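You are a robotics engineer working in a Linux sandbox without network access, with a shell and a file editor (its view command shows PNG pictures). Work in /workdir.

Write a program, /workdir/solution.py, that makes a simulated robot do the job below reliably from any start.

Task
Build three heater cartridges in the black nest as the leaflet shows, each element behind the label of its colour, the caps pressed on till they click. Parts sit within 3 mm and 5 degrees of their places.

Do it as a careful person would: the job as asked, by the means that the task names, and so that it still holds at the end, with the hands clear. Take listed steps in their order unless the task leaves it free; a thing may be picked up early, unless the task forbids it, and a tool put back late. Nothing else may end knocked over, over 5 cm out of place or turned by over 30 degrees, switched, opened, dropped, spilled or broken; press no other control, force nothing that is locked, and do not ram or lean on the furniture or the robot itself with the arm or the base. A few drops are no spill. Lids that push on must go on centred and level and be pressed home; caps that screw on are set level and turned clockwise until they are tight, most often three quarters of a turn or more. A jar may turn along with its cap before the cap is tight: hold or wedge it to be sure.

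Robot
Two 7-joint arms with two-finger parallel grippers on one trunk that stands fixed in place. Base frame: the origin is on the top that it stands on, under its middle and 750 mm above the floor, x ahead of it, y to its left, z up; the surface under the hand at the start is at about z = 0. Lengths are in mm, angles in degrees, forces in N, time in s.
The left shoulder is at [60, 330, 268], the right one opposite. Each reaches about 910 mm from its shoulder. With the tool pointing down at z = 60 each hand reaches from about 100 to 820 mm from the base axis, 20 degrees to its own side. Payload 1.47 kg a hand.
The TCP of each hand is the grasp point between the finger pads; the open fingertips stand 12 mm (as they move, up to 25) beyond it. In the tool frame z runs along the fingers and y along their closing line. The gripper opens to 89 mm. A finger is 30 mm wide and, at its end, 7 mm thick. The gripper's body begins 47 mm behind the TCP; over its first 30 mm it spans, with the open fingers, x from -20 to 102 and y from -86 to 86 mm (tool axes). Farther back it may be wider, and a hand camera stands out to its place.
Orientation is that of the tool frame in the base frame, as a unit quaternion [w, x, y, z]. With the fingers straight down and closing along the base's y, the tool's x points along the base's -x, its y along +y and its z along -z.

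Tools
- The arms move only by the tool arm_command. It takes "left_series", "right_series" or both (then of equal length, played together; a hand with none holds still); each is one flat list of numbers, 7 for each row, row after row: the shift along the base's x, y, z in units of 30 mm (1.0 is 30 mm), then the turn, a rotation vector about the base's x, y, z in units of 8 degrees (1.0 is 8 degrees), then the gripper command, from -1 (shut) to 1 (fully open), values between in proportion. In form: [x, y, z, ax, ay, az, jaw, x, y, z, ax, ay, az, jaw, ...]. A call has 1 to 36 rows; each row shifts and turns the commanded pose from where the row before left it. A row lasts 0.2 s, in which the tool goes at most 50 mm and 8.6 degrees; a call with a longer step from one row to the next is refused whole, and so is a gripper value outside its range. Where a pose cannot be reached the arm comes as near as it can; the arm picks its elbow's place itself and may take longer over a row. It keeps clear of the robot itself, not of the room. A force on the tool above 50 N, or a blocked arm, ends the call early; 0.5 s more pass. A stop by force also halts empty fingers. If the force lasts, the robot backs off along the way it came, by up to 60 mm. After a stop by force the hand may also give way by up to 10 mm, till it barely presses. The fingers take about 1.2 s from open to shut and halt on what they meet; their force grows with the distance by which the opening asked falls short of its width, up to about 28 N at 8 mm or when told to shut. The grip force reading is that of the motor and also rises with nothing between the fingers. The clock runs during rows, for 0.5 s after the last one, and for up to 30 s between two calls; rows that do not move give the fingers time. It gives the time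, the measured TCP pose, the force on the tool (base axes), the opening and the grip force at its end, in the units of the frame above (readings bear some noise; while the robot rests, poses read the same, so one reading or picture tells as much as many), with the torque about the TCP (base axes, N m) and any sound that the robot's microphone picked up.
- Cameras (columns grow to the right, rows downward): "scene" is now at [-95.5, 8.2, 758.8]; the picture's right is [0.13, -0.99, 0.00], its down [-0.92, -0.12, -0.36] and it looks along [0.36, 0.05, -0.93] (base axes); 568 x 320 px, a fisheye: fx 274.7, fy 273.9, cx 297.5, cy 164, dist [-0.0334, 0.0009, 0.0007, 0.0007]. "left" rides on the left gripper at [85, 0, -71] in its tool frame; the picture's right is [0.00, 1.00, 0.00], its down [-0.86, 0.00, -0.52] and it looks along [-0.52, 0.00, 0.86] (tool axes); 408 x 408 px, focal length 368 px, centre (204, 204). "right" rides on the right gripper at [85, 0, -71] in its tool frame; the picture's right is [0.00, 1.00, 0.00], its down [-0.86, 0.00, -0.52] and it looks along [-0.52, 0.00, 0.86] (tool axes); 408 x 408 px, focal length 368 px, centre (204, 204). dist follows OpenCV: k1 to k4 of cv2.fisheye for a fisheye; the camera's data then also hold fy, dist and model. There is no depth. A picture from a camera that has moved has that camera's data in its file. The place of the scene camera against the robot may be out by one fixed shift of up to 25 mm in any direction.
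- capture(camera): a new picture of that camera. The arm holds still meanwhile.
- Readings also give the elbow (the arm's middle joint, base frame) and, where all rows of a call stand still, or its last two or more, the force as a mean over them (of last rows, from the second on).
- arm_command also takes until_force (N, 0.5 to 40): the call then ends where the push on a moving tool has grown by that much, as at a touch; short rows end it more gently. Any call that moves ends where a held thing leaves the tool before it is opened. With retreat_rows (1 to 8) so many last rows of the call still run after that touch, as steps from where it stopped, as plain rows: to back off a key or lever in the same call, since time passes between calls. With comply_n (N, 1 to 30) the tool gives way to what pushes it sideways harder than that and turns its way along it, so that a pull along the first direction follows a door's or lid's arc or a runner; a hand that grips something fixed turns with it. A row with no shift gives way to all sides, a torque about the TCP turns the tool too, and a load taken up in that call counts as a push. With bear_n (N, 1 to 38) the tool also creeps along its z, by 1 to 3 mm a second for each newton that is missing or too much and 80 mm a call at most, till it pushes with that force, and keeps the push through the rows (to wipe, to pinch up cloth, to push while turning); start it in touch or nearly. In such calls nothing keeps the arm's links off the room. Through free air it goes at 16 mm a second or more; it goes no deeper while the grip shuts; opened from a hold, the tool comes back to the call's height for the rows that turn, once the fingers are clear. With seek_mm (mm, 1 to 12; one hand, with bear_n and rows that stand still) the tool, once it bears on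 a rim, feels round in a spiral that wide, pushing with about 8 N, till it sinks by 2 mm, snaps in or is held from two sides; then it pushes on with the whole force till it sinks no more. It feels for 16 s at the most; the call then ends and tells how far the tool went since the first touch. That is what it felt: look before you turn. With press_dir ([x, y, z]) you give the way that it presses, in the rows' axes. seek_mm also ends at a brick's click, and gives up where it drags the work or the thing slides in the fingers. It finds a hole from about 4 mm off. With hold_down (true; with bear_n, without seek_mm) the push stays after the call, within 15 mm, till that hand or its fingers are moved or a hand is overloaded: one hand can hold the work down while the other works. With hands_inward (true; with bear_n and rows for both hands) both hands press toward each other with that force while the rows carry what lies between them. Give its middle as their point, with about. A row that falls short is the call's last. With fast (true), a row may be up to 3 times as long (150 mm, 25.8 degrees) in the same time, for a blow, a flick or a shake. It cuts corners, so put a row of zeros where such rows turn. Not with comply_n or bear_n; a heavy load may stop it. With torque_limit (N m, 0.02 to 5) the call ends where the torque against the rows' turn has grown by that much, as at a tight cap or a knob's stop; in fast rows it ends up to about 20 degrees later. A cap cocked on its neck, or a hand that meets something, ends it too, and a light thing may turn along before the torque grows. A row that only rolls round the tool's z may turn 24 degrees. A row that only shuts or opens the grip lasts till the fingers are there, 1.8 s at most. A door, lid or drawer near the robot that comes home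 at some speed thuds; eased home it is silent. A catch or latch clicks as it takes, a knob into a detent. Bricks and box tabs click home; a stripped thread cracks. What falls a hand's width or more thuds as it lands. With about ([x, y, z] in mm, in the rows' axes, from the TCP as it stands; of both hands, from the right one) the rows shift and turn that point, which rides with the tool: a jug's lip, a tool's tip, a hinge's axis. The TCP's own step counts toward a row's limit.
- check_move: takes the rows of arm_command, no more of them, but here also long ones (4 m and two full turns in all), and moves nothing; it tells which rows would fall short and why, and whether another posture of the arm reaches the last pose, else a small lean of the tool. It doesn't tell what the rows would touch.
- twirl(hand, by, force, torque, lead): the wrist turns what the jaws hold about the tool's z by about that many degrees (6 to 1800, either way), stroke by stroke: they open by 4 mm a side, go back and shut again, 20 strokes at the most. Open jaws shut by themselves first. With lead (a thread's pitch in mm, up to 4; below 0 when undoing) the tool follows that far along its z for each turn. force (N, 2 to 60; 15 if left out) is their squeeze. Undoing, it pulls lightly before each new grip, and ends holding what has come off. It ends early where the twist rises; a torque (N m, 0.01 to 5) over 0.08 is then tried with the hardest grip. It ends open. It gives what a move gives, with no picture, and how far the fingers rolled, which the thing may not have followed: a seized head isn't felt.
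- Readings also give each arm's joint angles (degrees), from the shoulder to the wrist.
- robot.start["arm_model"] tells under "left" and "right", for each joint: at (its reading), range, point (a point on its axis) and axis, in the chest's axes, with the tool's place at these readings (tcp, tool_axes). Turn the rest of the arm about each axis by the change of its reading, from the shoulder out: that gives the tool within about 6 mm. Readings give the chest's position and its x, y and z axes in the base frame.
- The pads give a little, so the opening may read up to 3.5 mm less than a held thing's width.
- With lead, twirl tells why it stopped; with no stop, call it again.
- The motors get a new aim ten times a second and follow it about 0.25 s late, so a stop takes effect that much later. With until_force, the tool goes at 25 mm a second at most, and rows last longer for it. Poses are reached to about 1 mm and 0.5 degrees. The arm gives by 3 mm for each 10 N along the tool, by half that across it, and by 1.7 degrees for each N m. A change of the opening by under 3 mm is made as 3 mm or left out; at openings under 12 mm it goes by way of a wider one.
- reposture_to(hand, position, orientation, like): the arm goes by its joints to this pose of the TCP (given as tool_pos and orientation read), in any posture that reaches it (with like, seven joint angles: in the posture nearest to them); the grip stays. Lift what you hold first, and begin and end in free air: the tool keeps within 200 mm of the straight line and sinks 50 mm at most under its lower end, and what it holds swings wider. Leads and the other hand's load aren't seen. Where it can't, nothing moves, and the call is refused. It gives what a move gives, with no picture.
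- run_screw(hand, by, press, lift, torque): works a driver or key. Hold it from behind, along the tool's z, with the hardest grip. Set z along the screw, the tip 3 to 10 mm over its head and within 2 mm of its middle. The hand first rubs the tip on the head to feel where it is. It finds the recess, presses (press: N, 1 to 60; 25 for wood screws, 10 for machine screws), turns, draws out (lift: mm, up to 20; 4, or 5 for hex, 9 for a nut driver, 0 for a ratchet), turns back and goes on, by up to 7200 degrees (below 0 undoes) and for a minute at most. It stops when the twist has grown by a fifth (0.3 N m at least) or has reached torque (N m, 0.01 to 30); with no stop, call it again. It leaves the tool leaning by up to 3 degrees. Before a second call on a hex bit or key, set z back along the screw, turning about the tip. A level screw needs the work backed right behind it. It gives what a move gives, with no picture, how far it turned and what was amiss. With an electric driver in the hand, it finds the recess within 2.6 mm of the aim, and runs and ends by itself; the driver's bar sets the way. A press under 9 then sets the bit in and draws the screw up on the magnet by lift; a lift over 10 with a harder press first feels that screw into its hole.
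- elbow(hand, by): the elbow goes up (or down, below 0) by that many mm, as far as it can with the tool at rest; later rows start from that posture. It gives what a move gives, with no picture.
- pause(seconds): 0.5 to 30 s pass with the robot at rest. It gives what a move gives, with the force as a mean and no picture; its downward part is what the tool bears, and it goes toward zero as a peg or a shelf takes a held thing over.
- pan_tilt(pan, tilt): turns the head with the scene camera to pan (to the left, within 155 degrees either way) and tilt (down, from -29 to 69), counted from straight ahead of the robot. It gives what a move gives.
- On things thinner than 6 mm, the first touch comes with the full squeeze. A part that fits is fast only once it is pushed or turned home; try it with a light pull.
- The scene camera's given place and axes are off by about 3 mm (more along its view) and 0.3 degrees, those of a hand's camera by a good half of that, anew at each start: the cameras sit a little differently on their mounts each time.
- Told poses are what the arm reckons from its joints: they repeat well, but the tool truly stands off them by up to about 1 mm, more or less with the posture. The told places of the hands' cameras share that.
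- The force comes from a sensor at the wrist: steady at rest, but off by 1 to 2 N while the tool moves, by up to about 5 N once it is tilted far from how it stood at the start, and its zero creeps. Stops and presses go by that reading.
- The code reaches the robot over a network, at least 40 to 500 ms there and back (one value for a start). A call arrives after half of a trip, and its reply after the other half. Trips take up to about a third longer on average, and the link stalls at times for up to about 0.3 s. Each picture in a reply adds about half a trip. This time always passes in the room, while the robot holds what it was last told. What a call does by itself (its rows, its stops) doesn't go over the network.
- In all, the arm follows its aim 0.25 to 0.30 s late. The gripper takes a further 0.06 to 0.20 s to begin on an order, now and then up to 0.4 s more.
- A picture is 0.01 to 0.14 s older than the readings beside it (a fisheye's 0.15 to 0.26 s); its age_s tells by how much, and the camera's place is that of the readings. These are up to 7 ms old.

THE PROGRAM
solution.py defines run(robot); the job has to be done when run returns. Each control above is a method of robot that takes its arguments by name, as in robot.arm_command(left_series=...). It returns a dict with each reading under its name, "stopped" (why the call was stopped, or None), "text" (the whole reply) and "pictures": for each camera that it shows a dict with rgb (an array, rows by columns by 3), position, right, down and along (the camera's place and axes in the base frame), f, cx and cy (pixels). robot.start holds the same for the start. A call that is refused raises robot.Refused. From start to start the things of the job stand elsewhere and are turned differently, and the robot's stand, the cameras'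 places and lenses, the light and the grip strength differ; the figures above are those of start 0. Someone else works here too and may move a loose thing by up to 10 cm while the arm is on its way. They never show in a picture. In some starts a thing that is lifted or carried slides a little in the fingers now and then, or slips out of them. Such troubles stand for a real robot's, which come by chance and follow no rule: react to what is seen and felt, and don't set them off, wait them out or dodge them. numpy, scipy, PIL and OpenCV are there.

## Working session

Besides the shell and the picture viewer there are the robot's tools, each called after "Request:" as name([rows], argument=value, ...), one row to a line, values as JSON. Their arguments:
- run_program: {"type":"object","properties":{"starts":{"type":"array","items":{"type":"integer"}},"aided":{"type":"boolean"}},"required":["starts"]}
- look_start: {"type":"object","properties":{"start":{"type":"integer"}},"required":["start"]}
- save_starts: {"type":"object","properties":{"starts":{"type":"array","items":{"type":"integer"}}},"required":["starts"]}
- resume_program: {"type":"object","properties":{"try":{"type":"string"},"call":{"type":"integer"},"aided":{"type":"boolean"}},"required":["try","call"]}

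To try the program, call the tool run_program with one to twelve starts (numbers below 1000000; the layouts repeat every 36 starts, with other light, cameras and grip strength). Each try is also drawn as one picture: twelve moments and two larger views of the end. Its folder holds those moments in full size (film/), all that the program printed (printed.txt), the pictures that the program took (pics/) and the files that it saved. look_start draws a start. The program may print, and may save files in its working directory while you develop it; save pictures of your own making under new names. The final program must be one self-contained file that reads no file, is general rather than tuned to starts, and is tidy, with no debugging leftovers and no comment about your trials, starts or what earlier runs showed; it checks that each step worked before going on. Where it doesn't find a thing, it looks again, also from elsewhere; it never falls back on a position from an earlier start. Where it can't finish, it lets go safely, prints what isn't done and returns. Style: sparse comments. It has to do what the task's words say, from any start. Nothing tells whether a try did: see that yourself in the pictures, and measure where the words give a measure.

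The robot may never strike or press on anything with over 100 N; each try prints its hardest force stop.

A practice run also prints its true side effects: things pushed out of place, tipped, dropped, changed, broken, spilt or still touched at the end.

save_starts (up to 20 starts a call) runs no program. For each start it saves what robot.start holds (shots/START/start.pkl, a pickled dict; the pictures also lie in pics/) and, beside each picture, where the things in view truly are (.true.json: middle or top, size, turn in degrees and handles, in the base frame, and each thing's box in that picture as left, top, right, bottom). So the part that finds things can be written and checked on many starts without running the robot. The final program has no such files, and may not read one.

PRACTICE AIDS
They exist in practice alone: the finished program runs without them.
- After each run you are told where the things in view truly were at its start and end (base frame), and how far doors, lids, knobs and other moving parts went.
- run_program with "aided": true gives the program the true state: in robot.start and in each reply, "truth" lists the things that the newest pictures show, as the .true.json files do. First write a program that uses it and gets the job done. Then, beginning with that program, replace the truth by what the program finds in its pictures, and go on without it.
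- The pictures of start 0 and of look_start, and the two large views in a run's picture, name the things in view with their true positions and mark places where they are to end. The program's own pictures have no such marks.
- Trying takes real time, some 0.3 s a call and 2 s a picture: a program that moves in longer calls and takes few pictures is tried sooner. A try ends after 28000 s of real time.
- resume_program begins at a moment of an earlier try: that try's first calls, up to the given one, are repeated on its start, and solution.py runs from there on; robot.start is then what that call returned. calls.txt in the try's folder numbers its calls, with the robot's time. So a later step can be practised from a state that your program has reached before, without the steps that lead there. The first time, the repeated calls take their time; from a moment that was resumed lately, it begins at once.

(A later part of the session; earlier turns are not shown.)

```bash
cd /workdir && sed -n 1,420p src/50_job.py
```

```text
# ---------------------------------------------------------------- grasps

GRIP_DEPTH = {"barrel": 22.0, "wick": 12.0, "seal": 6.8, "cap": 12.0, **dict.fromkeys(COLOURS, 14.0)}
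SQUEEZE = {"barrel": 8.0, "wick": 7.0, "seal": 6.0, "cap": 8.0, **dict.fromkeys(COLOURS, 8.0)}
HOVER, CARRY = 125.0, 100.0
PARK = {"left": 25.0, "right": -8.0}


@dataclass
class Grasp:
    arm: Arm
    part: Part
    yaw: float
    lean: float
    play: float = 18.0
    cost: float = 0.0

    @property
    def opening(self):
        return self.part.shape.grip_width + self.play

    @property
    def pose(self):
        """The hand round the part, its fingertips clear of the table."""
        part = self.part
        sin, cos = math.sin(math.radians(self.lean)), math.cos(math.radians(self.lean))
        if part.stance == "lying":
            spot = part.point(min(part.shape.height / 2, 28.0))
            wanted = spot[2] - 9
        else:
            wanted = part.middle[2] + part.shape.height / 2 - GRIP_DEPTH[part.kind]
            # a leaning hand has to reach past the middle of a flat part
            spare = norm((part.middle - self.arm.chain.shoulder)[:2]) - BASE_KEEP_OUT - 15
            inset = np.clip(spare, 4, 10 if part.stance == "upright" else 4)
            spot = part.middle - min(self.lean, inset) * heading(self.yaw) * (wanted < 6)
        tips = at_height(spot, max(wanted, 1.2 + 15 * abs(sin)))
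        return Pose(tips + tip_depth(part.shape.grip_width) * (sin * heading(self.yaw) + cos * UP), self.yaw, self.lean)

    def hover(self, back=0.0):
        pose = self.pose
        return pose.moved(-pose.axes[:, 2] * max(HOVER - pose.at[2], 55) - back * heading(self.yaw))

    def room(self, bench):
        """How far the open hand keeps from other things on its way in and out."""
        points, pose = hand_points(self.opening), self.pose
        if (pose.at + points[points[:, 2] < -40] @ pose.axes.T)[:, 2].min() < 5:
            return -1.0
        return min(bench.room_at(points, p, [self.part]) for p in (pose, self.hover(), pose.moved(50 * UP)))


def grasp_choices(arm, part):
    """For each way round the part, its grasps with the preferred lean first, and what that way costs."""
    offset = part.middle - arm.chain.shoulder
    if part.stance == "lying":
        for side in [part] if part.shape.mouth or part.kind in COLOURS else [part, part.flipped()]:
            way = bearing(side.axis)
            yield [Grasp(arm, side, way, lean) for lean in (33, 29, 25)], 0
            yield [Grasp(arm, side, way + 180, lean) for lean in (-57, -61)], 30
            for yaw in (way, way + 180):
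                yield [Grasp(arm, side, yaw, lean) for lean in (0, 10, 20, -15, -30)], 150
    else:
        leans = (30, 26) if part.stance == "inverted" else range(0, 40, 3)
        for turned in range(-165, 166, 15):
            yield [Grasp(arm, part, bearing(offset) + turned, lean) for lean in leans], abs(turned) / 30


def grasps(arms, bench, part, play):
    found = []
    for arm in arms:
        if arm.chain.side * part.middle[1] < (-200 if part.middle[0] > 180 else -100):
            continue
        offset = (part.middle - arm.chain.shoulder)[:2]
        for choices, cost in grasp_choices(arm, part):
            for grasp in choices:
                grasp.play = play
                wrist = offset + 272 * math.sin(math.radians(grasp.lean)) * heading(grasp.yaw)[:2]
                if norm(wrist) < 210:
                    continue
                room = grasp.room(bench)
                joints = arm.chain.posture(grasp.pose) if room > 1.5 else None
                if joints is not None and arm.chain.posture(grasp.pose.moved(CARRY * UP)) is not None:
                    grasp.cost = (cost + 300 / (min(room, 25) + 2) + norm(offset) / 25 + 5 * arm.parked
                                  + abs(joints[6] - arm.joints[6]) / 45
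                                  + (grasp.lean + 20) * (part.stance == "upright" and grasp.lean > 0))
                    found.append(grasp)
                    if room > 10:
                        break
    return found


# ---------------------------------------------------------------- moving and looking

class Worker:
    """Gets the hands about and keeps track of what is on the table."""

    def __init__(self, robot):
        self.robot = robot
        self.arms = [Arm(robot, name) for name in HANDS]
        self.bench = Bench([arm.chain.shoulder for arm in self.arms])
        self.nests = {}

    def is_free(self, arm, start, goal):
        """Whether the hand and the elbow keep clear on the way that the joints take."""
        points, gaps = arm.outline()[::2], []
        lowest = min(arm.chain.forward(joints)[0][2] for joints in (start, goal)) - 50
        for joints in np.linspace(start, goal, 3 + int(np.abs(goal - start).max() / 5)):
            at, axes, _, _ = arm.chain.forward(joints)
            placed = at_height(at, max(at[2], lowest)) + points @ axes.T
            gaps.append((min(self.bench.clearance(placed), placed[:, 2].min() - 10), arm.chain.wall_gap(joints)))
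        gaps = np.array(gaps)
        return bool(np.all(gaps >= np.minimum(14.0, np.minimum(gaps[0], gaps[-1]) - 2)))

    def routes(self, arm, goal):
        """Lists of poses with their joint angles: straight to the goal, then by ever higher ways."""
        def raised(pose, radius, z):
            d = pose.at - arm.chain.shoulder
            return arm.around(max(norm(d[:2]), radius) if z < 300 else radius, np.clip(bearing(d), -100, 100),
                              max(pose.at[2], z), np.clip(wrap(pose.yaw - bearing(d)), -165, 165))

        def with_joints(*poses):
            return [(pose, arm.chain.posture(pose)) for pose in poses]

        yield with_joints(goal)
        for radius, z in ((290, 200), (340, 380)):
            first, last = raised(arm.pose, radius, z), raised(goal, radius, z)
            yield from (with_joints(last, goal), with_joints(first, goal), with_joints(first, last, goal))

    def swing_to(self, arm, goal):
        if arm.chain.posture(goal) is None:
            return False
        for route in self.routes(arm, goal):
            postures = [joints for _, joints in route]
            if all(joints is not None for joints in postures) and all(
                    self.is_free(arm, a, b) for a, b in zip([arm.joints] + postures, postures)):
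                for pose, joints in route:
                    arrived = arm.swing(pose, joints)
                    if not arrived:
                        break
                if arrived is not None or (pose is goal and len(route) > 1):
                    return bool(arrived)
        log("no route", arm.pose, goal)
        return False

    def travel(self, arm, goal):
        """Brings a hand to a pose in free air, with the other one out of the way."""
        for other in self.arms:
            if other is not arm and not other.parked:
                self.park(other)
        return self.swing_to(arm, goal)

    def park(self, arm):
        pose = arm.around(290, PARK[arm.name], 330, np.clip(arm.chain.side * arm.joints[6], -90, 90))
        if not self.swing_to(arm, pose):
            arm.rise(380)
            if not self.swing_to(arm, pose):
                raise Trouble(f"the {arm.name} hand cannot get out of the way")
        arm.parked = True

    def look_round(self, radius, way):
        views = []
        for arm in self.arms:
            sense = math.copysign(1, arm.chain.side * arm.joints[6])
            for yaw in (135, 67.5, 0, -67.5, -135):
                if self.swing_to(arm, arm.around(radius, way * arm.chain.side, 330, sense * yaw)):
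                    views.append(arm.look())
        return views

    def survey(self):
        views, bench = [], self.bench
        for arm in self.arms:
            arm.asked = FULL_OPENING
            arm.rise(380)
        for radius, way in ((290, -14), (330, -30), (300, 0)):
            views += self.look_round(radius, way)
            bench.nest = find_nest(views + [View(self.robot.start["pictures"]["scene"], "scene")])
            if bench.nest is not None:
                break
        else:
            raise Trouble("the nest was not found")
        for view in views:
            bench.observe(view)
        for arm in self.arms:
            arm.chain.wall = bench.wall
        log("wall", bench.wall)
        for arm in self.arms[::-1]:
            views += self.calibrate(arm, [view for view in views if view.camera == arm.name])
        bench.parts, bench.nest = [], self.nests["left"]
        for view in views:
            bench.observe(self.arms[HANDS.index(view.camera)].locate(view))
        log("parts", [(p.kind, p.foot[:2].round().tolist(), round(float(p.score), 2)) for p in bench.parts], "MISSING", bench.missing())

    def calibrate(self, arm, earlier):
        nest, views = self.bench.nest, []
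        way = bearing(nest.centre - arm.chain.shoulder)
        for shots in (((250, 120), (135, 120), (135, 0), (135, -120)), ((160, 60), (160, 0), (160, -60))):
            sense = math.copysign(1, arm.chain.side * arm.joints[6])
            for z, yaw in shots:
                if self.travel(arm, Pose(at_height(nest.centre, z), way + sense * yaw)):
                    views.append(arm.look())
            if len(views) > 2:
                arm.match_camera(earlier + views)
                arm.mount, self.nests[arm.name], share = calibrate(views, nest)
                log("calibrated", arm.name, arm.mount, self.nests[arm.name], share, len(views))
                if share > 0.5:
                    return views
        raise Trouble(f"the {arm.name} camera does not show the nest clearly")

    def look_at(self, spot, toward):
        """Takes in a picture of the table round a spot, if it can be from the given side."""
        options = []
        for arm, yaw, aside, z in itertools.product(self.arms, range(0, 360, 30), (60, 120), (230, 320)):
            pose = Pose(at_height(spot + aside * heading(yaw), z), yaw)
            reach = norm((pose.at - arm.chain.shoulder)[:2])
            if 230 < reach < 560 and pose.at[0] > 120 and self.bench.room_at(arm.outline()[::2], pose) > 25:
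                options.append((abs(wrap(yaw - toward)) + aside / 2 + z / 2 + reach / 10 + 20 * arm.parked, arm, pose))
        for _, arm, pose in sorted(options, key=lambda o: o[0])[:12]:
            if self.travel(arm, pose):
                self.bench.observe(arm.look())
                log("looked at", spot, [(p.kind, p.stance, p.middle[:2].round().tolist(), round(float(p.score), 2)) for p in self.bench.near(spot, 200)], "MISSING", self.bench.missing())
                return

    def look_for(self, kinds, near=None):
        """Looks round a spot and then over the whole table till no part of these kinds is missing."""
        spots = [np.array([x, y, 0.0]) for x in (40, 220, 400, 540) for y in (-450, -270, -90, 90, 270, 450)]
        centre = self.bench.nest.centre if near is None else near
        spots.sort(key=lambda spot: norm(spot - centre))
        looks = [(centre, toward) for toward in (0, 120, 240)] + [(spot, 0) for spot in spots]
        for spot, toward in looks + [(spot, 135) for spot in spots]:
            if not set(kinds) & set(self.bench.missing()):
                return
            self.bench.upset = True
            self.look_at(spot, toward)


# ---------------------------------------------------------------- taking and putting down

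def tilt(part):
    """The lean at which the hand holds a part upright; the part is given in the tool's axes."""
    return -math.degrees(math.atan2(part.axis[0], -part.axis[2]))


def carrying(arm, foot, yaw):
    """The pose at which the held part stands upright on a point."""
    pose = Pose(np.zeros(3), yaw, tilt(arm.held))
    return pose.moved(foot - pose.axes @ arm.held.foot)


def in_hand(view, part, search):
    """Where a held part shows, if it can only shift across the fingers' length."""
    x, y, _ = view.tool_axes.T
    strain = np.clip(1 - (view.opening + 0.5) / part.shape.grip_width, 0, 0.3)
    part = replace(part.from_tool(view.tool_at, view.tool_axes), squash=strain * np.outer(y, y))
    seen = refine(view, part, [3 * x, 3 * y], search=search)
    return seen.in_tool(view.tool_at, view.tool_axes)


class Handler(Worker):
    """Picks parts up and puts them down."""

    def __init__(self, robot):
        super().__init__(robot)
        self.failed = []

    def best_grasp(self, parts):
        def cost(grasp):
            return grasp.cost + 40 * sum(
                old.arm is grasp.arm and norm(old.part.middle - grasp.part.middle) < 10
                and abs(wrap(old.yaw - grasp.yaw)) < 25 and abs(old.lean - grasp.lean) < 5 for old in self.failed)

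        for play in (18.0, 9.0):
            found = [grasp for part in parts for grasp in grasps(self.arms, self.bench, part, play)]
            if found:
                return min(found, key=cost)
        return None

    def confirm(self, view, part):
        """The part as a close picture shows it, or None if it is not there."""
        bench = self.bench
        bench.parts = [p for p in bench.parts if p not in bench.near(part.middle, 8)]
        bench.observe(view)
        for seen in bench.near(part.middle, 12):
            if seen.kind == part.kind and seen.score > 0.5:
                log("confirm", part.kind, part.foot, seen.foot, seen.stance, round(float(seen.score), 2))
                return seen
        seen = refine_resting(view.without(behind_hand(view)), part, search=7.0)
        inside = np.nonzero(seen.silhouette(view, 0, view.size[::-1]))
        log("confirm by edges", part.kind, part.foot, seen.foot, round(seen.score, 2), len(inside[0]), [(p.kind, round(float(p.score), 2)) for p in bench.near(part.middle, 12)])
        if (len(inside[0]) < 200 or seen.score < 0.45 or np.mean(view.tints["table"][inside]) > 0.25
                or colour_match(view, seen, inside) < 0.7):
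            return None
        seen = right_way_round(view, seen) if bench.upset else seen
        bench.parts = [p for p in bench.parts if p not in bench.near(seen.middle, 12)] + [seen]
        return seen

    def pick(self, grasp):
        """Takes a part and lifts it; returns whether that worked."""
        arm, bench = grasp.arm, self.bench
        if arm.opening > grasp.opening + 3:
            arm.grip(grasp.opening)
        points = hand_points(grasp.opening)
        for back in (45, 20, 0):
            hover = grasp.hover(back)
            joints = arm.chain.posture(hover)
            if joints is not None and joints[3] < 172 and bench.room_at(points, hover) > 12:
                break
        log("pick", grasp.part.kind, grasp.part.stance, grasp.part.foot, arm.name, grasp.yaw, grasp.lean, "cost", grasp.cost, "back", back)
        if not self.travel(arm, hover):
            return False
        part = self.confirm(arm.look(), grasp.part)
        if part is None:
            self.look_for([grasp.part.kind], grasp.part.middle)
            return False
        entry = part
        if not part.shape.mouth and part.kind not in COLOURS and part.axis @ grasp.part.axis < 0:
            part = part.flipped()
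        if angle_between(part.axis, grasp.part.axis) > 20:
            return False
        if part.stance == "lying":
            grasp.yaw += wrap(bearing(part.axis) - bearing(grasp.part.axis))
        grasp.part, arm.asked = part, grasp.opening
        if grasp.room(bench) < 1 or not arm.can_follow(grasp.hover(), grasp.pose):
            return False
        arm.follow(grasp.hover(), rest=3)
        if not (arm.follow(grasp.pose, until_force=4.0) and self.close_on(arm, part)):
            arm.follow(grasp.hover())
            bench.upset = True
            bench.parts.remove(entry)
            self.look_for([part.kind], part.middle)
            return False
        bench.parts.remove(entry)
        arm.follow(arm.pose.moved(10 * UP), arm.pose.moved(CARRY * UP))
        return True

    def close_on(self, arm, part):
        """Shuts the fingers; opens them again unless the part sits between them as planned."""
        opening, width = arm.asked, part.shape.grip_width
        arm.grip(width - SQUEEZE[part.kind])
        if arm.grips and arm.opening < width + 2.5:
            view = arm.look()
            held = part.in_tool(view.tool_at, view.tool_axes)
            held.foot[1] = held.axis[1] = 0.0
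            seen = in_hand(view, held, 5.0)
            log("held", held.foot, held.axis, "seen", seen.foot - held.foot, seen.score)
            if abs(seen.foot[0] - held.foot[0]) < 3 and seen.score > 0.3:
                arm.held, arm.held_as_seen = held, seen
                return True
        arm.grip(opening)
        return False

    def has_slid(self, arm, view):
        before = arm.held_as_seen
        now = in_hand(view, before, 2.0)
        log("in hand", now.foot - before.foot, now.score, before.score, "w", arm.opening)
        return min(abs(now.foot[0] - part.foot[0]) for part in (before, arm.held)) > 1.2 or now.score < 0.6 * before.score

    def let_go(self, arm):
        width, arm.held = arm.held.shape.grip_width, None
        arm.grip(width + 12)
        if abs(arm.pose.lean) > 10:
            arm.follow(arm.pose.moved(-45 * arm.axes[:, 2]))
        arm.rise(HOVER)

    def places(self, arm):
        """Poses that put the held part on free table, upright if the hand can lean so far; best first."""
        lean = tilt(arm.held)
        if abs(lean) > 100:
            lean = wrap(lean - math.copysign(90, lean))
        if not -66 < lean < 40:
            lean = wrap(lean + 90) if lean < 0 else wrap(lean - 90)
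        points = np.concatenate([hand_points(arm.held.shape.grip_width + 18), arm.held.surface()])
        options = []
        for radius, way, turned in itertools.product((245, 280, 320, 370, 420), range(-80, 41, 8), range(-135, 181, 45)):
            spot = arm.around(radius, arm.chain.side * way, 0, turned, lean)
            part = arm.held.from_tool(np.zeros(3), spot.axes)
            pose = spot.moved(-at_height(part.middle, part.surface()[:, 2].min()))
            part = arm.held.from_tool(pose.at, pose.axes)
            room = self.bench.room_at(points[::2], pose)
            if room > 6 and on_table(part.middle):
                options.append((900 / min(room, 35) + norm(pose.at - arm.at) / 30 + abs(turned) / 60, pose, part))
        for _, pose, part in sorted(options, key=lambda o: o[0]):
            if all(arm.chain.posture(p) is not None for p in (pose, pose.moved(CARRY * UP))) and (
                    grasps([arm], self.bench, part, 18.0)):
                yield pose, part

    def set_aside(self, arm):
        """Puts the held part on a free place, from where it can be taken afresh."""
        for pose, part in itertools.islice(self.places(arm), 6):
            log("aside", pose, part.stance, part.middle)
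            if not self.travel(arm, pose.moved(CARRY * UP)):
                continue
            arm.follow(pose.moved(25 * UP), until_force=3.0)
            arm.follow(pose.moved(-6 * UP), step=2.5, until_force=3.0)
            log("set down at", arm.at[2] - pose.at[2])
            if arm.at[2] < pose.at[2] + 20:
                part.score = 0.6
                self.bench.parts.append(part)
                self.let_go(arm)
                return
            arm.rise(pose.at[2] + CARRY)
        raise Trouble(f"there is no free place for the {arm.held.kind}")


# ---------------------------------------------------------------- the job

STEPS = (("barrel",), COLOURS, ("wick",), ("seal",), ("cap",))
FLOOR, RIM, STEM_TIP = 6.0, 58.0, 76.0
ENTRY = {"barrel": NEST_TOP, "wick": STEM_TIP, "seal": STEM_TIP, "cap": STEM_TIP, **dict.fromkeys(COLOURS, RIM)}
# heights of a part's foot, as (low enough, aimed at): over the stem's tip, and in its place
THREADED = {"wick": (69.0, 66.0), "seal": (69.0, 66.0), "cap": (62.5, 60.5)}
INSERTED = {"barrel": (8.5, 1.0), "wick": (53.0, 26.0), "seal": (59.0, 52.0), "cap": (54.5, 47.0),
            **dict.fromkeys(COLOURS, (12.5, 5.0))}
STACK_HEIGHT = {"barrel": RIM, "wick": RIM, "seal": 62.7, "cap": 66.8, **dict.fromkeys(COLOURS, RIM)}
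TRIES = 16


def find_socket(view, centre):
    rim = ring(SOCKET_R, 0.0, 60)
    points = centre + rim.points
    start = best_shift(view, points, rim.runs, shift_grid(3.0, 0.5))
    x, share = fit_edges(lambda v: [(view, points + [v[0], v[1], 0], rim.runs, 0.15 * v[2])],
```

```bash
cd /workdir && sed -n 420,900p src/50_job.py; cat dev/dbg.py; cat dev/x_topple.py
```

```text
    x, share = fit_edges(lambda v: [(view, points + [v[0], v[1], 0], rim.runs, 0.15 * v[2])],
                         [*start[:2], 0], [9, 9, 3], (2.5, 1.5))
    return centre + [x[0], x[1], 0] if share > 0.5 else centre


def find_barrel(view, centre):
    return refine(view, Part("barrel", at_height(centre, FLOOR), UP), LEVEL, search=3.0, lowest=45.0)


def find_stem(view, centre, colour):
    return refine(view, Part(colour, at_height(centre, FLOOR + 4), UP), LEVEL, search=2.5, lowest=55.0)


def shows_seated(view, centre, colour, kind):
    """Whether a picture shows a barrel, an element or a wick in its place."""
    view = view.without(behind_hand(view))
    barrel = find_barrel(view, centre)
    stem = find_stem(view, barrel.foot, colour)
    tip = view.project(np.array([stem.point(h) for h in np.linspace(52, 65, 14)]))
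    coloured = np.mean(view.sample(tip, view.tints[colour].astype(np.float32)))

    def light(radius, z):
        points = at_height(barrel.foot, z) + ring(radius, 0.0, 36).points
        points = points[np.argsort(np.linalg.norm(points - view.place, axis=1))[:18]]
        return np.median(view.sample(view.project(points), view.tints["light"]))

    filled = light(8.0, 55.0) / light(14.5, RIM)
    log("SEATED?", kind, "barrel", barrel.foot - centre, round(barrel.score, 2), "stem", round(stem.score, 2), round(float(coloured), 2), "filled", round(float(filled), 2))
    if kind == "barrel":
        return barrel.score > 0.45 and norm((barrel.foot - centre)[:2]) < 2.5
    return coloured > 0.6 and (kind != "wick" or filled > 0.65)


class Job(Handler):
    def nest_pose(self, arm, i):
        """A pose over a socket from which the camera sees past the held part."""
        centre = self.nests[arm.name].socket(i)
        way, body, options = bearing(centre - arm.chain.shoulder), hand_points(50), []
        for turned in range(-150, 151, 15):
            pose = carrying(arm, at_height(centre - 30 * heading(way + turned), CARRY), way + turned)
            room = self.bench.room_at(body[body[:, 2] < -40], carrying(arm, at_height(centre, FLOOR + 20), way + turned))
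            options.append((300 / np.clip(room, 0.1, 30) + abs(turned - arm.chain.side * arm.joints[6]) / 45, pose))
        return [pose for _, pose in sorted(options, key=lambda o: o[0])]

    def lower(self, arm, aim, yaw, enough, goal):
        """Lowers the held part's foot toward a goal height, feeling for the way if it catches too soon."""
        soft = arm.held.kind in ("wick", "seal")
        if arm.load.foot[2] > goal + 5:
            arm.follow(carrying(arm, at_height(aim, arm.held.from_tool(arm.at, arm.axes).foot[2]), yaw), rest=1)
            arm.follow(carrying(arm, at_height(aim, goal), yaw), step=3.0, until_force=5.0 if soft else 12.0)
            log("STOP", arm.held.kind, arm.load.foot - at_height(aim, 0), "tips", arm.tips_height)
        for width in (2.0, 3.5):
            if arm.load.foot[2] > enough:
                arm.bear(4.0 if soft else 8.0, seek_mm=width)
                log("SEEK", arm.held.kind, arm.load.foot - at_height(aim, 0), "tips", arm.tips_height)
        return arm.load.foot[2] <= enough

    def insert(self, arm, i):
        """Brings the held part into its place and lets go; if that fails, it stays in the hand."""
        kind, nest = arm.held.kind, self.nests[arm.name]
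        if not any(self.travel(arm, pose) for pose in self.nest_pose(arm, i)[:4]):
            return False
        view, yaw = arm.look(), arm.pose.yaw
        if self.has_slid(arm, view):
            return False
        view = view.without(behind_hand(view))
        if kind == "barrel":
            first = last = find_socket(view, nest.socket(i))
        else:
            barrel = find_barrel(view, nest.socket(i))
            first = last = barrel.foot if barrel.score > 0.4 else nest.socket(i)
            if kind in THREADED:
                stem = find_stem(view, last, nest.colours[i])
                first = stem.foot if stem.score > 0.4 else last
        log("aim", (last - nest.socket(i))[:2], (first - last)[:2])
        arm.clicked = False
        arm.follow(*(carrying(arm, at_height(first, z), yaw) for z in (CARRY - 5, ENTRY[kind] + 8)), step=12)
        if (kind not in THREADED or self.lower(arm, first, yaw, *THREADED[kind])) and self.lower(arm, last, yaw, *INSERTED[kind]):
            self.let_go(arm)
            return True
        arm.rise(arm.at[2] + CARRY - arm.load.foot[2])
        return False

    def touch(self, arm, i):
        """Sets the fingertips on a stack, one on each side of the stem; returns its height."""
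        arm.asked = 19.0
        pose = Pose(at_height(self.nests[arm.name].socket(i), HOVER), arm.pose.yaw)
        arm.follow(pose, rest=4)
        arm.follow(replace(pose, at=at_height(pose.at, 72 + tip_depth(19))), until_force=3.0)
        if arm.tips_height < 73.5:
            arm.follow(replace(pose, at=at_height(pose.at, 52 + tip_depth(19))), step=2.0, until_force=3.0)
        log("TOUCH", arm.tips_height)
        return arm.tips_height

    def press_home(self, arm):
        """Presses on a cap that the fingertips touch, harder till it clicks."""
        for force in (25.0, 38.0, 38.0):
            if not arm.clicked:
                arm.bear(force)
                log("PRESS", force, arm.tips_height, arm.read("force"), arm.clicked)
        for force in (42.0, 47.0):
            if not arm.clicked:
                arm.follow(arm.pose.moved(-0.3 * (force - arm.read("force")[2]) * UP), step=1.0, rest=3)
                log("PRESS", force, arm.tips_height, arm.read("force"), arm.clicked)
        return arm.clicked

    def is_seated(self, arm, i, kind):
        """Checks a part that was left in a socket; seals and caps are pressed down."""
        nest = self.nests[arm.name]
        if kind not in ("seal", "cap") and shows_seated(arm.look(), nest.socket(i), nest.colours[i], kind):
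            return True
        if self.touch(arm, i) > STACK_HEIGHT[kind] + 2:
            arm.bear(6.0)
        seated = abs(arm.tips_height - STACK_HEIGHT[kind]) < 2.5
        if seated and kind == "cap":
            seated = self.press_home(arm)
        arm.rise(HOVER)
        if seated and kind not in ("seal", "cap"):
            arm.grip(45.0)
            seated = shows_seated(arm.look(), nest.socket(i), nest.colours[i], kind)
        return seated

    def choose(self, kinds):
        """A grasp for one of the parts that are due, or for a part that is in their way."""
        bench = self.bench
        if not any(bench.loose(kind) for kind in kinds):
            self.look_for(kinds)
        parts = [part for kind in kinds for part in bench.loose(kind)]
        if not parts:
            raise Trouble("a part was not found: " + ", ".join(k for k in kinds if bench.wanted(k)))
        grasp = self.best_grasp(parts) or self.best_grasp([p for part in parts for p in bench.near(part.middle, 110)])
        if grasp is None:
            raise Trouble(f"the {parts[0].kind} is out of reach")
        return grasp

    def add_part(self, level):
        """One attempt at the next part of a step."""
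        bench, grasp = self.bench, self.choose(STEPS[level])
        arm, kind, i = grasp.arm, grasp.part.kind, None
        try:
            if not self.pick(grasp):
                self.failed.append(grasp)
                return
            if kind in STEPS[level] and abs(tilt(arm.held)) < 4 and grasp.part.stance == "upright":
                i = min((i for i in range(3) if len(bench.built[i]) == level and (level != 1 or bench.nest.colours[i] == kind)),
                        key=lambda i: norm(bench.nest.socket(i) - arm.chain.shoulder))
            if i is None or not self.insert(arm, i):
                self.set_aside(arm)
                return
            last_seen = bench.nest.socket(i)
        except Dropped:
            last_seen, arm.held, bench.upset = arm.load.middle, None, True
            log("DROPPED", kind, last_seen)
            arm.grip(SHAPES[kind].grip_width + 12)
            arm.rise(HOVER)
        if i is not None and norm((last_seen - bench.nest.socket(i))[:2]) < 15 and self.is_seated(arm, i, kind):
            bench.built[i].append(kind)
            log("BUILT", kind, i)
        else:
            self.look_for([kind], last_seen)

    def build(self):
        self.survey()
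        if self.bench.missing():
            self.look_for(self.bench.missing())
        for level, kinds in enumerate(STEPS):
            for _ in range(TRIES):
                if any(self.bench.wanted(kind) for kind in kinds):
                    self.add_part(level)
            if any(self.bench.wanted(kind) for kind in kinds):
                raise Trouble("too many attempts failed")

    def clear_hands(self):
        """Puts down what is held, and takes both hands away."""
        for arm in self.arms:
            try:
                if arm.held is not None:
                    self.set_aside(arm)
            except (Trouble, Dropped):
                arm.held = None
                arm.follow(arm.pose.moved(-2 * CARRY * UP), until_force=3.0)
                arm.grip(arm.opening + 15)
            if not arm.parked:
                arm.rise(HOVER)
                self.park(arm)


def run(robot):
    job = Job(robot)
    for step in (job.build, job.clear_hands):
        try:
            step()
        except (Trouble, robot.Refused) as trouble:
            print("Stopped:", trouble)
            log("TROUBLE", trouble)
    left = [f"{job.bench.wanted(kind)} x {kind}" for kind in STOCK if job.bench.wanted(kind)]
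    print("Not done: still to be fitted are " + ", ".join(left) if left else "All three cartridges are built.")


import pickle, time as _time, traceback
np.set_printoptions(suppress=True, linewidth=250, precision=2)
_LOG = []
_N = [0]
_T0 = _time.time()
def log(*a):
    with open("log.txt", "a") as f:
        f.write(" ".join(str(round(x, 2)) if isinstance(x, float) else str(x) for x in a) + "\n")
def extra(reading):
    lines = [l for l in reading["text"].split("\n") if not l.startswith(("t:", "left_", "right_", "chest", "head", "left joints", "right joints"))]
    return " | ".join(l[:150].replace("the force on the tool changed by as much as was asked; the commanded pose now lies on the row's line, as far along as the", "TOUCH") for l in lines)
def keep(view):
    _N[0] += 1
    log("PIC", _N[0], view.camera)
    h = view.held
    with open("views.pkl", "ab") as f:
        pickle.dump(dict(n=_N[0], place=view.told_place, mount=(view.place, view.axes), drift=view.drift, read_pose=view.read_pose, tool_at=view.tool_at, tool_axes=view.tool_axes, opening=view.opening,
                         held=None if h is None else (h.kind, h.foot.copy(), h.axis.copy())), f)
_run = run
def run(robot):
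    try:
        _run(robot)
    except Exception:
        log(traceback.format_exc()); print(traceback.format_exc()[-700:])
    log("real", _time.time() - _T0)

_Job = Job
class LayJob(_Job):
    """lays parts down (barrel and cap also upside down), then runs the job"""
    hack = False
    def confirm(self, view, part):
        seen = super().confirm(view, part)
        if self.hack and seen is not None and seen.axis @ part.axis < 0:
            f = seen.flipped(); self.bench.parts[self.bench.parts.index(seen)] = f
            return f
        return seen
    def survey(self):
        super().survey()
        bench = self.bench
        done = []
        for kind, times in (("barrel", 1), ("barrel", 2), ("wick", 1), ("cap", 2), ("cap", 1)):
            parts = [p.flipped() for p in bench.loose(kind) if p.stance == "upright" and all(norm(p.middle - q) > 30 for q in done)]
            self.hack = True
            for n in range(times):
                for attempt in range(3):
                    g = self.best_grasp(parts)
                    if g is None or self.pick(g): break
                    self.failed.append(g)
                if g is None or g.arm.held is None: log("XFAIL", kind, n); break
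                self.set_aside(g.arm)
                parts = [bench.parts[-1]]; done.append(parts[0].middle)
                log("XLAID", kind, n, parts[0].middle, parts[0].axis)
        self.hack = False
        bench.parts = []
        self.look_for(list(STOCK))
        log("XFOUND", [(p.kind, p.stance, p.middle[:2].round().tolist(), round(float(p.score), 2)) for p in bench.parts])
class DropJob(_Job):
    """lets the first part of each kind fall while it is carried"""
    seen = set()
    def insert(self, arm, i):
        kind = "e" if arm.held.kind in COLOURS else arm.held.kind
        if kind not in self.seen:
            self.seen.add(kind)
            way = unit(at_height(self.bench.nest.socket(i) - arm.at, 0))
            rows = arm.rows([arm.pose.moved(way * 40)], 10.0)
            back = arm.rows([arm.pose.moved(-way * 60)], 20.0)
            still = [[0.0] * 6 + rows[0][6:]]
            arm.send(back)
            arm.asked = arm.opening + 8
            rows = arm.rows([arm.pose.moved(way * 100)], 20.0)
            held, arm.held = arm.held, None
            arm.send(rows)
            arm.held = held
            raise Dropped(arm)
        return super().insert(arm, i)
def Job(robot):
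    p = [round(v) for v in robot.start["left_tool_pos"]]
    near = lambda q: norm(np.array(p) - q) < 3
    return (LayJob if near([374, 114, 315]) else DropJob if near([361, 152, 328]) or near([407, 495, 255]) else _Job)(robot)
```

```bash
cd /workdir && cat dev/plan.py dev/ld.py dev/sm.sh dev/st.sh mk.sh; ls runs | tail -30; nproc
```

```text
# offline: can every part of every layout be grasped, with the true leaflet and carton as tall things
from ld import *
import pickle,time
from scipy import ndimage
from multiprocessing import Pool
class R: pass
W=[759,690,546,702,651,645,603,645,645,546,630,705,540,633,636,606,558,702,750,645,651,606,735,657,699,696,726,609,624,591,705,549,555,546,636,585]
def job(s):
    r=R(); r.start=pickle.load(open(f'/workdir/shots/{s}/start.pkl','rb'))
    j=lib.Job(r); b=j.bench
    b.wall=-W[s]+8
    for x in j.arms: x.chain.wall=b.wall
    b.nest=lib.find_nest([load(f'/workdir/shots/{s}/pics/000_scene.png')]); j.nests={'left':b.nest,'right':b.nest}
    un=b.cells[...,0]>715
    for t in [t for c in ('scene','left','right') for t in json.load(open(f'/workdir/shots/{s}/pics/000_{c}.true.json'))['things'] if t['name'][:5] in('leafl','stock')]:
        a=np.radians(t['yaw']); Rm=np.array([[np.cos(a),np.sin(a)],[-np.sin(a),np.cos(a)]])
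        un|=(np.abs((b.cells[...,:2]-t['centre'][:2])@Rm.T)<np.array(t['size'][:2])/2).all(-1)
    b.room=5*(ndimage.distance_transform_edt(~un)-ndimage.distance_transform_edt(un))
    b.parts=[lib.resting(k,c) for k,c in truth(s)]
    return j
def one(s):
    j=job(s); b=j.bench; bad=[];t=time.time()
    for p in b.parts:
        G=j.best_grasp([p])
        if G is None: bad.append((p.kind,p.foot[:2].round().tolist(),None))
        elif G.room(b)<6 or (G.lean>0 and p.foot[0]>330): bad.append((p.kind,p.foot[:2].round().tolist(),G.arm.name,G.lean,round(G.room(b))))
    return s,len(b.parts),round(time.time()-t),bad
if __name__=='__main__':
    lib.log=lambda *a:0
    for r in Pool(6).imap(one,list(map(int,sys.argv[1:])) or range(36)):
        if r[3]: print(*r,flush=True)
import sys,json,glob,cv2,numpy as np
sys.path.insert(0,'/workdir')
np.set_printoptions(suppress=True,linewidth=200,precision=2)
import lib
def load(f):
    d=json.load(open(f.replace('.png','.json'))); d['rgb']=cv2.imread(f)[...,::-1].copy()
    v=lib.View(d,f.split('_')[-1][:-4]); v.file=f; return v
def draw(v,pts_list,s=2,crop=None):
    im=cv2.resize(v.rgb[...,::-1].astype(np.uint8),None,fx=s,fy=s,interpolation=cv2.INTER_CUBIC)
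    for P,c in zip(pts_list,[(0,255,0),(255,0,255),(0,255,255),(255,255,0)]*20):
        for u in v.project(P): 
            x,y=((u+.5)*s-.5).round().astype(int)
            if 0<=x<im.shape[1]-1 and 0<=y<im.shape[0]-1: im[y:y+2,x:x+2]=c
    if crop is not None:
        c,h=crop; x,y=(np.clip(v.project(c),h,v.size-h)*s).astype(int); im=im[y-h*s:y+h*s,x-h*s:x+h*s]
    return im
def sheet(ims,cols,f='/workdir/v/a.png'):
    h=max(i.shape[0] for i in ims);w=max(i.shape[1] for i in ims); rows=(len(ims)+cols-1)//cols
    o=np.zeros((rows*h,cols*w,3),np.uint8)
    for k,i in enumerate(ims): r,c=divmod(k,cols);o[r*h:r*h+i.shape[0],c*w:c*w+i.shape[1]]=i
    cv2.imwrite(f,o)
KN={'cartridge barrel':'barrel','wick tube':'wick','silicone seal':'seal','end cap':'cap','red heater element':'red','yellow heater element':'yellow','blue heater element':'blue'}
def truth(s):
    T={}
    for c in ['scene','left','right']:
        for t in json.load(open(f'/workdir/shots/{s%36}/pics/000_{c}.true.json'))['things']:
            if t['name'] in KN: T[(KN[t['name']],tuple(t['centre']))]=1
    return [(k,np.array(c)) for k,c in T]

CAM_AT=np.array([85.,0,-71]); CAM_AX=np.array([[0,1,0],[-.857,0,-.515],[-.515,0,.857]])
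def hand(v,opening=88.7):
    if v.camera!='scene':
        v.tool_axes=v.told_axes.T@CAM_AX; v.tool_at=v.told_place-v.tool_axes@CAM_AT; v.opening=opening
    return v

import pickle
def run_views(d):
    fs=[f for f in sorted(glob.glob(f'{d}/pics/*.png'),key=lambda f:int(f.split('/')[-1].split('_')[0])) if not f.split('/')[-1].startswith('000') and 'scene' not in f]
    M=[]
    with open(f'{d}/views.pkl','rb') as f:
        while True:
            try: M.append(pickle.load(f))
            except EOFError: break
    V=[]
    for m in M:
        while True:
            f=fs.pop(0); p=json.load(open(f.replace('.png','.json')))['position']
            if np.linalg.norm(np.array(p)-m['place'])<.5: break
        v=load(f); v.place,v.axes=m['mount']; v.tool_at,v.tool_axes,v.opening=m['tool_at'],m['tool_axes'],m['opening']
        v.held=None if m['held'] is None else lib.Part(*m['held']); v.n=m['n']; v.drift=m.get('drift',np.zeros(3)); v.read_pose=m.get('read_pose'); V.append(v)
    return V
#!/bin/sh
# key events of a run's log
grep -E "^(pick|confirm by|STOP|SEEK|TOUCH|PRESS|SEATED|DROPPED|looked|aside|set down|TROUBLE|no route|refused|check|parts|mouth|in hand|held|real|Traceback)|heard|left the|slip" $1/log.txt | sed -e 's/np.float64//g' -e 's/  */ /g' | cut -c1-${2:-150}
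#!/bin/sh
# one line of statistics per run folder
for d in "$@"; do f=$d/log.txt
echo "$d t=$(grep -o ' t [0-9.]*' $f | tail -1 | cut -c4-) gap $(sed -n '/^wall/,$p' $f | grep -o 'gap -\?[0-9]*' | awk '{print $2}' | sort -n | head -1) seeks $(grep -c ^SEEK $f) drop $(grep -c ^DROPPED $f) picks $(grep -c ^pick $f) aside $(grep -c ^aside $f) refused $(grep -c ^refused $f) noroute $(grep -c '^no route' $f) looked $(grep -c ^looked $f) thud $(grep -c thud $f) $(grep -o 'stops so far: [0-9]*, the hardest at [0-9]* N' $f | tail -1) $(grep -E '^(TROUBLE|Traceback)' $f | head -2)"
done
cd /workdir && cat src/*.py dev/dbg.py > solution.py && cp solution.py lib.py && python3 -c "import lib"
011_start33
011_start7
012_start0
013_start0
014_start12
014_start28
014_start33
015_start0
016_start0
016_start12
016_start14
016_start16
016_start2
016_start29
016_start31
016_start32
016_start33
016_start7
017_start0
017_start2
017_start39
017_start40
017_start41
017_start44
017_start45
017_start46
017_start49
017_start51
017_start53
017_start7
2
```

View /workdir/start0/pics/000_scene.png

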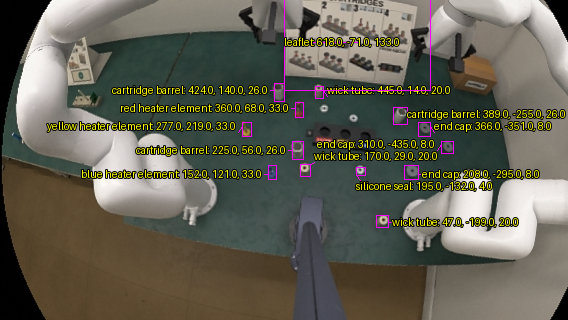

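```bash
cd /workdir && for s in 0 2 7; do echo == $s; grep -E "^(pick|aside|no route|refused|DROPPED|BUILT|TROUBLE|XLAID|XFAIL|XFOUND)|force on the tool (above|went)|stops so far" runs/017_start$s/log.txt | sed -e 's/np.float64//g' -e 's/array//g' -e 's/  */ /g' -e 's/\([0-9]\.[0-9]\)[0-9]*/\1/g' | cut -c1-150 | tail -42; done
```

```text
== 0
aside Pose(at=([ 475.9, -388.3, 34.6]), yaw=-8.0, lean=-0.0) lying [ 476.0 -388.3 19.4 ]
XLAID cap 1 [ 476.0 -388.3 19.4 ] [ 0.9 -0.1 0. ]
pick cap inverted [ 311.3 -434.6 16. ] right -7.6 30 cost 22.6 back 45
aside Pose(at=([ 261.8, -470.5, 27.0]), yaw=-130.0, lean=-60.0) lying [ 247.7 -487.3 19.4 ]
XLAID cap 0 [ 247.7 -487.3 19.4 ] [-0.6 -0.7 0. ]
refused Pose(at=([ 143.9, -210. , 230. ]), yaw=30, lean=0.0) [ 81.1 14.6 -0. 98.2 0.0 67.1 111.1] it found no way there; nothing moved
refused Pose(at=([ 143.9, -210. , 230. ]), yaw=(30.0), lean=0.0) [ 81.1 14.6 -0. 98.2 0.0 67.1 111.1] it found no way there; nothing moved
refused Pose(at=([ 143.9, -210. , 230. ]), yaw=30, lean=0.0) [ 81.1 14.6 -0. 98.2 0.0 67.1 111.1] it found no way there; nothing moved
XFOUND [('seal', 'upright', [390.0, -10.0], 0.7), ('seal', 'upright', [367.0, -106.0], 0.7), ('wick', 'upright', [444.0, 13.0], 0.8), ('red', 'upright
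pick barrel lying [338.7 177.9 16. ] left 65.8 33 cost 30.1 back 45
aside Pose(at=([408.7, 240.7, 40.6]), yaw=-61.0, lean=-57.0) upright [415.7 228.1 26. ]
pick barrel upright [415.7 228.1 0. ] left -16.0 0 cost 29.1 back 45
BUILT barrel 2
pick barrel upright [422.7 139.1 0. ] left -72.7 0 cost 29.9 back 45
BUILT barrel 1
pick barrel lying [ 375.7 -191.4 16. ] right 23.7 0 cost 183.5 back 45
aside Pose(at=([ 415.8, -227.9 , 31.3]), yaw=16.0, lean=0.0) lying [ 415.7 -227.9 16. ]
pick barrel lying [ 390.7 -235.0 16. ] right 16.0 -15 cost 175.9 back 20
aside Pose(at=([ 409.5, -229.6, 30.4 ]), yaw=16.0, lean=-14.8) lying [ 415.7 -227.9 16. ]
pick barrel lying [ 390.7 -235.0 16. ] right 16.0 -15 cost 175.9 back 20
aside Pose(at=([ 409.6 , -229.6, 30.4 ]), yaw=16.0, lean=-14.8) lying [ 415.7 -227.9 16. ]
pick barrel lying [ 390.7 -235.0 16. ] right 16.0 -15 cost 175.9 back 20
aside Pose(at=([ 409.2, -229.7, 30.6]), yaw=16.0, lean=-14.8) lying [ 415.7 -227.9 16. ]
pick barrel lying [ 390.7 -235.0 16. ] right 16.0 -15 cost 175.9 back 20
aside Pose(at=([ 409.8, -229.6 , 30.6]), yaw=16.0, lean=-14.8) lying [ 415.7 -227.9 16. ]
pick barrel lying [ 390.7 -235.0 16. ] right 16.0 -15 cost 175.9 back 20
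aside Pose(at=([ 409.8, -229.6, 31.0]), yaw=16.0, lean=-14.8) lying [ 415.7 -227.9 16. ]
pick barrel lying [ 390.7 -235.0 16. ] right 16.0 -15 cost 175.9 back 20
aside Pose(at=([ 409.8, -229.6 , 30.3]), yaw=16.0, lean=-14.8) lying [ 415.7 -227.9 16. ]
pick barrel lying [ 390.7 -235.0 16. ] right 16.0 -15 cost 175.9 back 20
aside Pose(at=([ 409.9, -229.5, 30.4]), yaw=16.0, lean=-14.8) lying [ 415.7 -227.9 16. ]
pick barrel lying [ 390.7 -235.0 16. ] right 16.0 -15 cost 175.9 back 20
aside Pose(at=([ 409.6, -229.6, 30.6]), yaw=16.0, lean=-14.8) lying [ 415.7 -227.9 16. ]
pick barrel lying [ 390.7 -235.0 16. ] right 16.0 -15 cost 175.9 back 20
aside Pose(at=([ 409.8 , -229.6, 30.4]), yaw=16.0, lean=-14.8) lying [ 415.7 -227.9 16. ]
pick barrel lying [ 390.7 -235.0 16. ] right 16.0 -15 cost 175.9 back 20
aside Pose(at=([ 410. , -229.5, 30.6]), yaw=16.0, lean=-14.8) lying [ 415.7 -227.9 16. ]
pick barrel lying [ 390.7 -235.0 16. ] right 16.0 -15 cost 175.9 back 20
aside Pose(at=([ 409.7, -229.6, 30.1]), yaw=16.0, lean=-14.7) lying [ 415.7 -227.9 16. ]
pick barrel lying [ 390.7 -235.0 16. ] right 16.0 -15 cost 175.9 back 20
aside Pose(at=([ 409.0, -229.8, 30.4]), yaw=16.0, lean=-14.7) lying [ 415.7 -227.9 16. ]
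TROUBLE too many attempts failed
== 2
pick yellow upright [336.7 308.8 0. ] left -4.3 0 cost 22.5 back 45
BUILT yellow 1
pick red upright [262.2 384.4 0. ] left 15.0 3 cost 42.4 back 0
BUILT red 2
pick blue upright [160.5 440.0 0. ] left 47.6 15 cost 52.0 back 20
aside Pose(at=([252.7, 491.7, 75.5]), yaw=40.0, lean=15.0) upright [247.6 487.4 33. ]
pick blue upright [247.6 487.4 0. ] left 40.0 0 cost 20.9 back 20
BUILT blue 0
pick wick upright [340.2 -8.2 -0. ] left -50.3 0 cost 28.7 back 45
DROPPED wick [331.2 31.7 119.6 ]
pick wick upright [ 291.9 -152.3 0. ] right 37.4 0 cost 29.7 back 20
BUILT wick 0
pick wick upright [261.2 282.1 0. ] left 31.6 3 cost 48.9 back 0
BUILT wick 2
pick seal upright [247.0 -81.9 0. ] right 22.9 0 cost 30.2 back 20
aside Pose(at=([216.3, -98.1, 26.4]), yaw=56.0, lean=-0.0) upright [216.5 -97.8 4. ]
pick seal upright [216.5 -97.8 0. ] right 56.0 0 cost 22.3 back 0
aside Pose(at=([216.6, -97.7, 26.6]), yaw=56.0, lean=-0.0) upright [216.5 -97.8 4. ]
pick seal upright [216.5 -97.8 0. ] right 56.0 0 cost 22.3 back 0
aside Pose(at=([216.7, -97.5, 26.3]), yaw=56.0, lean=-0.0) upright [216.5 -97.8 4. ]
pick seal upright [216.5 -97.8 0. ] right 56.0 0 cost 22.3 back 0
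aside Pose(at=([216.7, -97.6, 26.9]), yaw=56.0, lean=-0.0) upright [216.5 -97.8 4. ]
DROPPED seal [216.2 -98.3 67.5]
pick seal upright [216.5 -98.4 0. ] right 55.9 0 cost 23.3 back 0
aside Pose(at=([216.7, -97.5, 26.4]), yaw=56.0, lean=0.0) upright [216.5 -97.8 4. ]
pick seal upright [216.5 -97.8 0. ] right 56.0 0 cost 22.3 back 0
aside Pose(at=([216.8, -97.4, 26.9]), yaw=56.0, lean=-0.0) upright [216.5 -97.8 4. ]
pick seal upright [216.5 -97.8 0. ] right 56.0 0 cost 22.3 back 0
aside Pose(at=([216.6, -97.7, 26.8]), yaw=56.0, lean=-0.0) upright [216.5 -97.8 4. ]
pick seal upright [216.5 -97.8 0. ] right 56.0 0 cost 22.3 back 0
aside Pose(at=([216.6, -97.7, 26.4]), yaw=56.0, lean=0.0) upright [216.5 -97.8 4. ]
pick seal upright [216.5 -97.8 0. ] right 56.0 0 cost 22.3 back 0
aside Pose(at=([216.4, -98.0, 26.7]), yaw=56.0, lean=0.0) upright [216.5 -97.8 4. ]
pick seal upright [216.5 -97.8 0. ] right 56.0 0 cost 22.3 back 0
aside Pose(at=([216.2, -98.3, 26.8]), yaw=56.0, lean=0.0) upright [216.5 -97.8 4. ]
pick seal upright [216.5 -97.8 0. ] right 56.0 0 cost 22.3 back 0
aside Pose(at=([216.4, -98.0, 27.2]), yaw=56.0, lean=0.0) upright [216.5 -97.8 4. ]
pick seal upright [216.5 -97.8 0. ] right 56.0 0 cost 22.3 back 0
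aside Pose(at=([216.4, -98.1, 26.2]), yaw=56.0, lean=0.0) upright [216.5 -97.8 4. ]
pick seal upright [216.5 -97.8 0. ] right 56.0 0 cost 22.3 back 0
aside Pose(at=([216.5, -97.8, 26.4]), yaw=56.0, lean=0.0) upright [216.5 -97.8 4. ]
TROUBLE too many attempts failed
== 7
pick barrel upright [269.5 192.6 0. ] left -93.2 0 cost 24.4 back 45
DROPPED barrel [279.6 153.5 125.5]
pick barrel upright [191.3 68.2 0. ] left -63.3 0 cost 23.5 back 45
BUILT barrel 2
pick barrel upright [378.8 182.2 0. ] left -189.8 0 cost 34.3 back 45
pick barrel upright [411.6 116.9 0. ] left -181.2 0 cost 39.0 back 45
BUILT barrel 1
pick red upright [301.6 251.6 -0. ] left -17.9 0 cost 27.1 back 20
aside Pose(at=([302.0, 295.9, 77.3]), yaw=-8.0, lean=-0.1) upright [302.6 295.9 33. ]
pick barrel lying [328.6 216.6 16. ] left 350.2 20 cost 184.7 back 45
aside Pose(at=([345.6, 370.1, 30.6 ]), yaw=8.0, lean=19.9) lying [337.2 368.9 16. ]
pick barrel lying [363.0 372.5 16. ] left 8.0 0 cost 177.0 back 45
pick barrel lying [310.8 366.7 16. ] left 7.7 33 cost 22.3 back 45
pick barrel lying [362.8 374.2 16. ] left 7.8 0 cost 176.7 back 45
pick barrel lying [311.1 366.5 16. ] left 7.8 33 cost 22.3 back 45
pick barrel lying [363.0 374.0 16. ] left 7.7 0 cost 176.6 back 45
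pick barrel lying [311.1 366.6 16. ] left 7.8 33 cost 22.3 back 45
pick barrel lying [362.8 374.0 16. ] left 7.8 0 cost 176.6 back 45
pick barrel lying [310.9 366.8 16. ] left 7.8 33 cost 22.3 back 45
pick barrel lying [362.6 374.0 16. ] left 7.8 0 cost 176.5 back 45
pick barrel lying [311.1 366.6 16. ] left 7.8 33 cost 22.3 back 45
TROUBLE too many attempts failed
```

```bash
cd /workdir && grep -E "^(looked|calibrated)" runs/017_start2/log.txt | tail -5 | cut -c1-420; ls runs/017_start2 runs/017_start2/film; grep -n "wick" runs/017_start2/*.txt | grep -v log.txt | head
```

```text
calibrated left [ 0.2   0.48 -0.79 -0.08  0.02  0.03] Nest(centre=array([296.68, 120.09,  24.  ]), yaw=np.float64(-0.04225672825950924), colours=('blue', 'yellow', 'red')) 0.97 4
looked at [186.92 137.99 125.5 ] [('seal', 'upright', [215.0, 97.0], 0.87), ('barrel', 'upright', [100.0, 102.0], 0.78), ('wick', 'upright', [261.0, 282.0], 0.75), ('yellow', 'upright', [330.0, 272.0], 0.67)] MISSING []
looked at [321.1  231.23 133.6 ] [('yellow', 'upright', [337.0, 309.0], 0.73), ('wick', 'upright', [262.0, 282.0], 0.96), ('red', 'upright', [262.0, 384.0], 0.79), ('seal', 'upright', [215.0, 97.0], 0.87), ('seal', 'upright', [429.0, 77.0], 0.9)] MISSING []
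looked at [331.29  31.76 119.6 ] [('wick', 'lying', [323.0, -73.0], 0.79), ('seal', 'upright', [429.0, 77.0], 0.9), ('cap', 'upright', [347.0, -96.0], 0.71), ('seal', 'upright', [215.0, 97.0], 0.87), ('seal', 'upright', [246.0, -82.0], 0.85), ('wick', 'upright', [292.0, -152.0], 0.72)] MISSING []
looked at [216.2  -98.36  67.57] [('seal', 'upright', [217.0, -98.0], 0.69), ('wick', 'lying', [323.0, -73.0], 0.79), ('cap', 'upright', [100.0, -104.0], 0.71), ('cap', 'upright', [347.0, -96.0], 0.71), ('cap', 'upright', [346.0, -226.0], 0.75), ('seal', 'upright', [215.0, 97.0], 0.87)] MISSING []
runs/017_start2:
calls.txt
film
film.png
log.txt
pics
printed.txt
solution.py
views.pkl

runs/017_start2/film:
00_0s.png
01_35s.png
02_67s.png
03_104s.png
04_147s.png
05_182s.png
06_255s.png
07_320s.png
08_445s.png
09_623s.png
10_694s.png
11_787s.png
runs/017_start2/printed.txt:2:Not done: still to be fitted are 1 x wick, 3 x seal, 3 x cap
```

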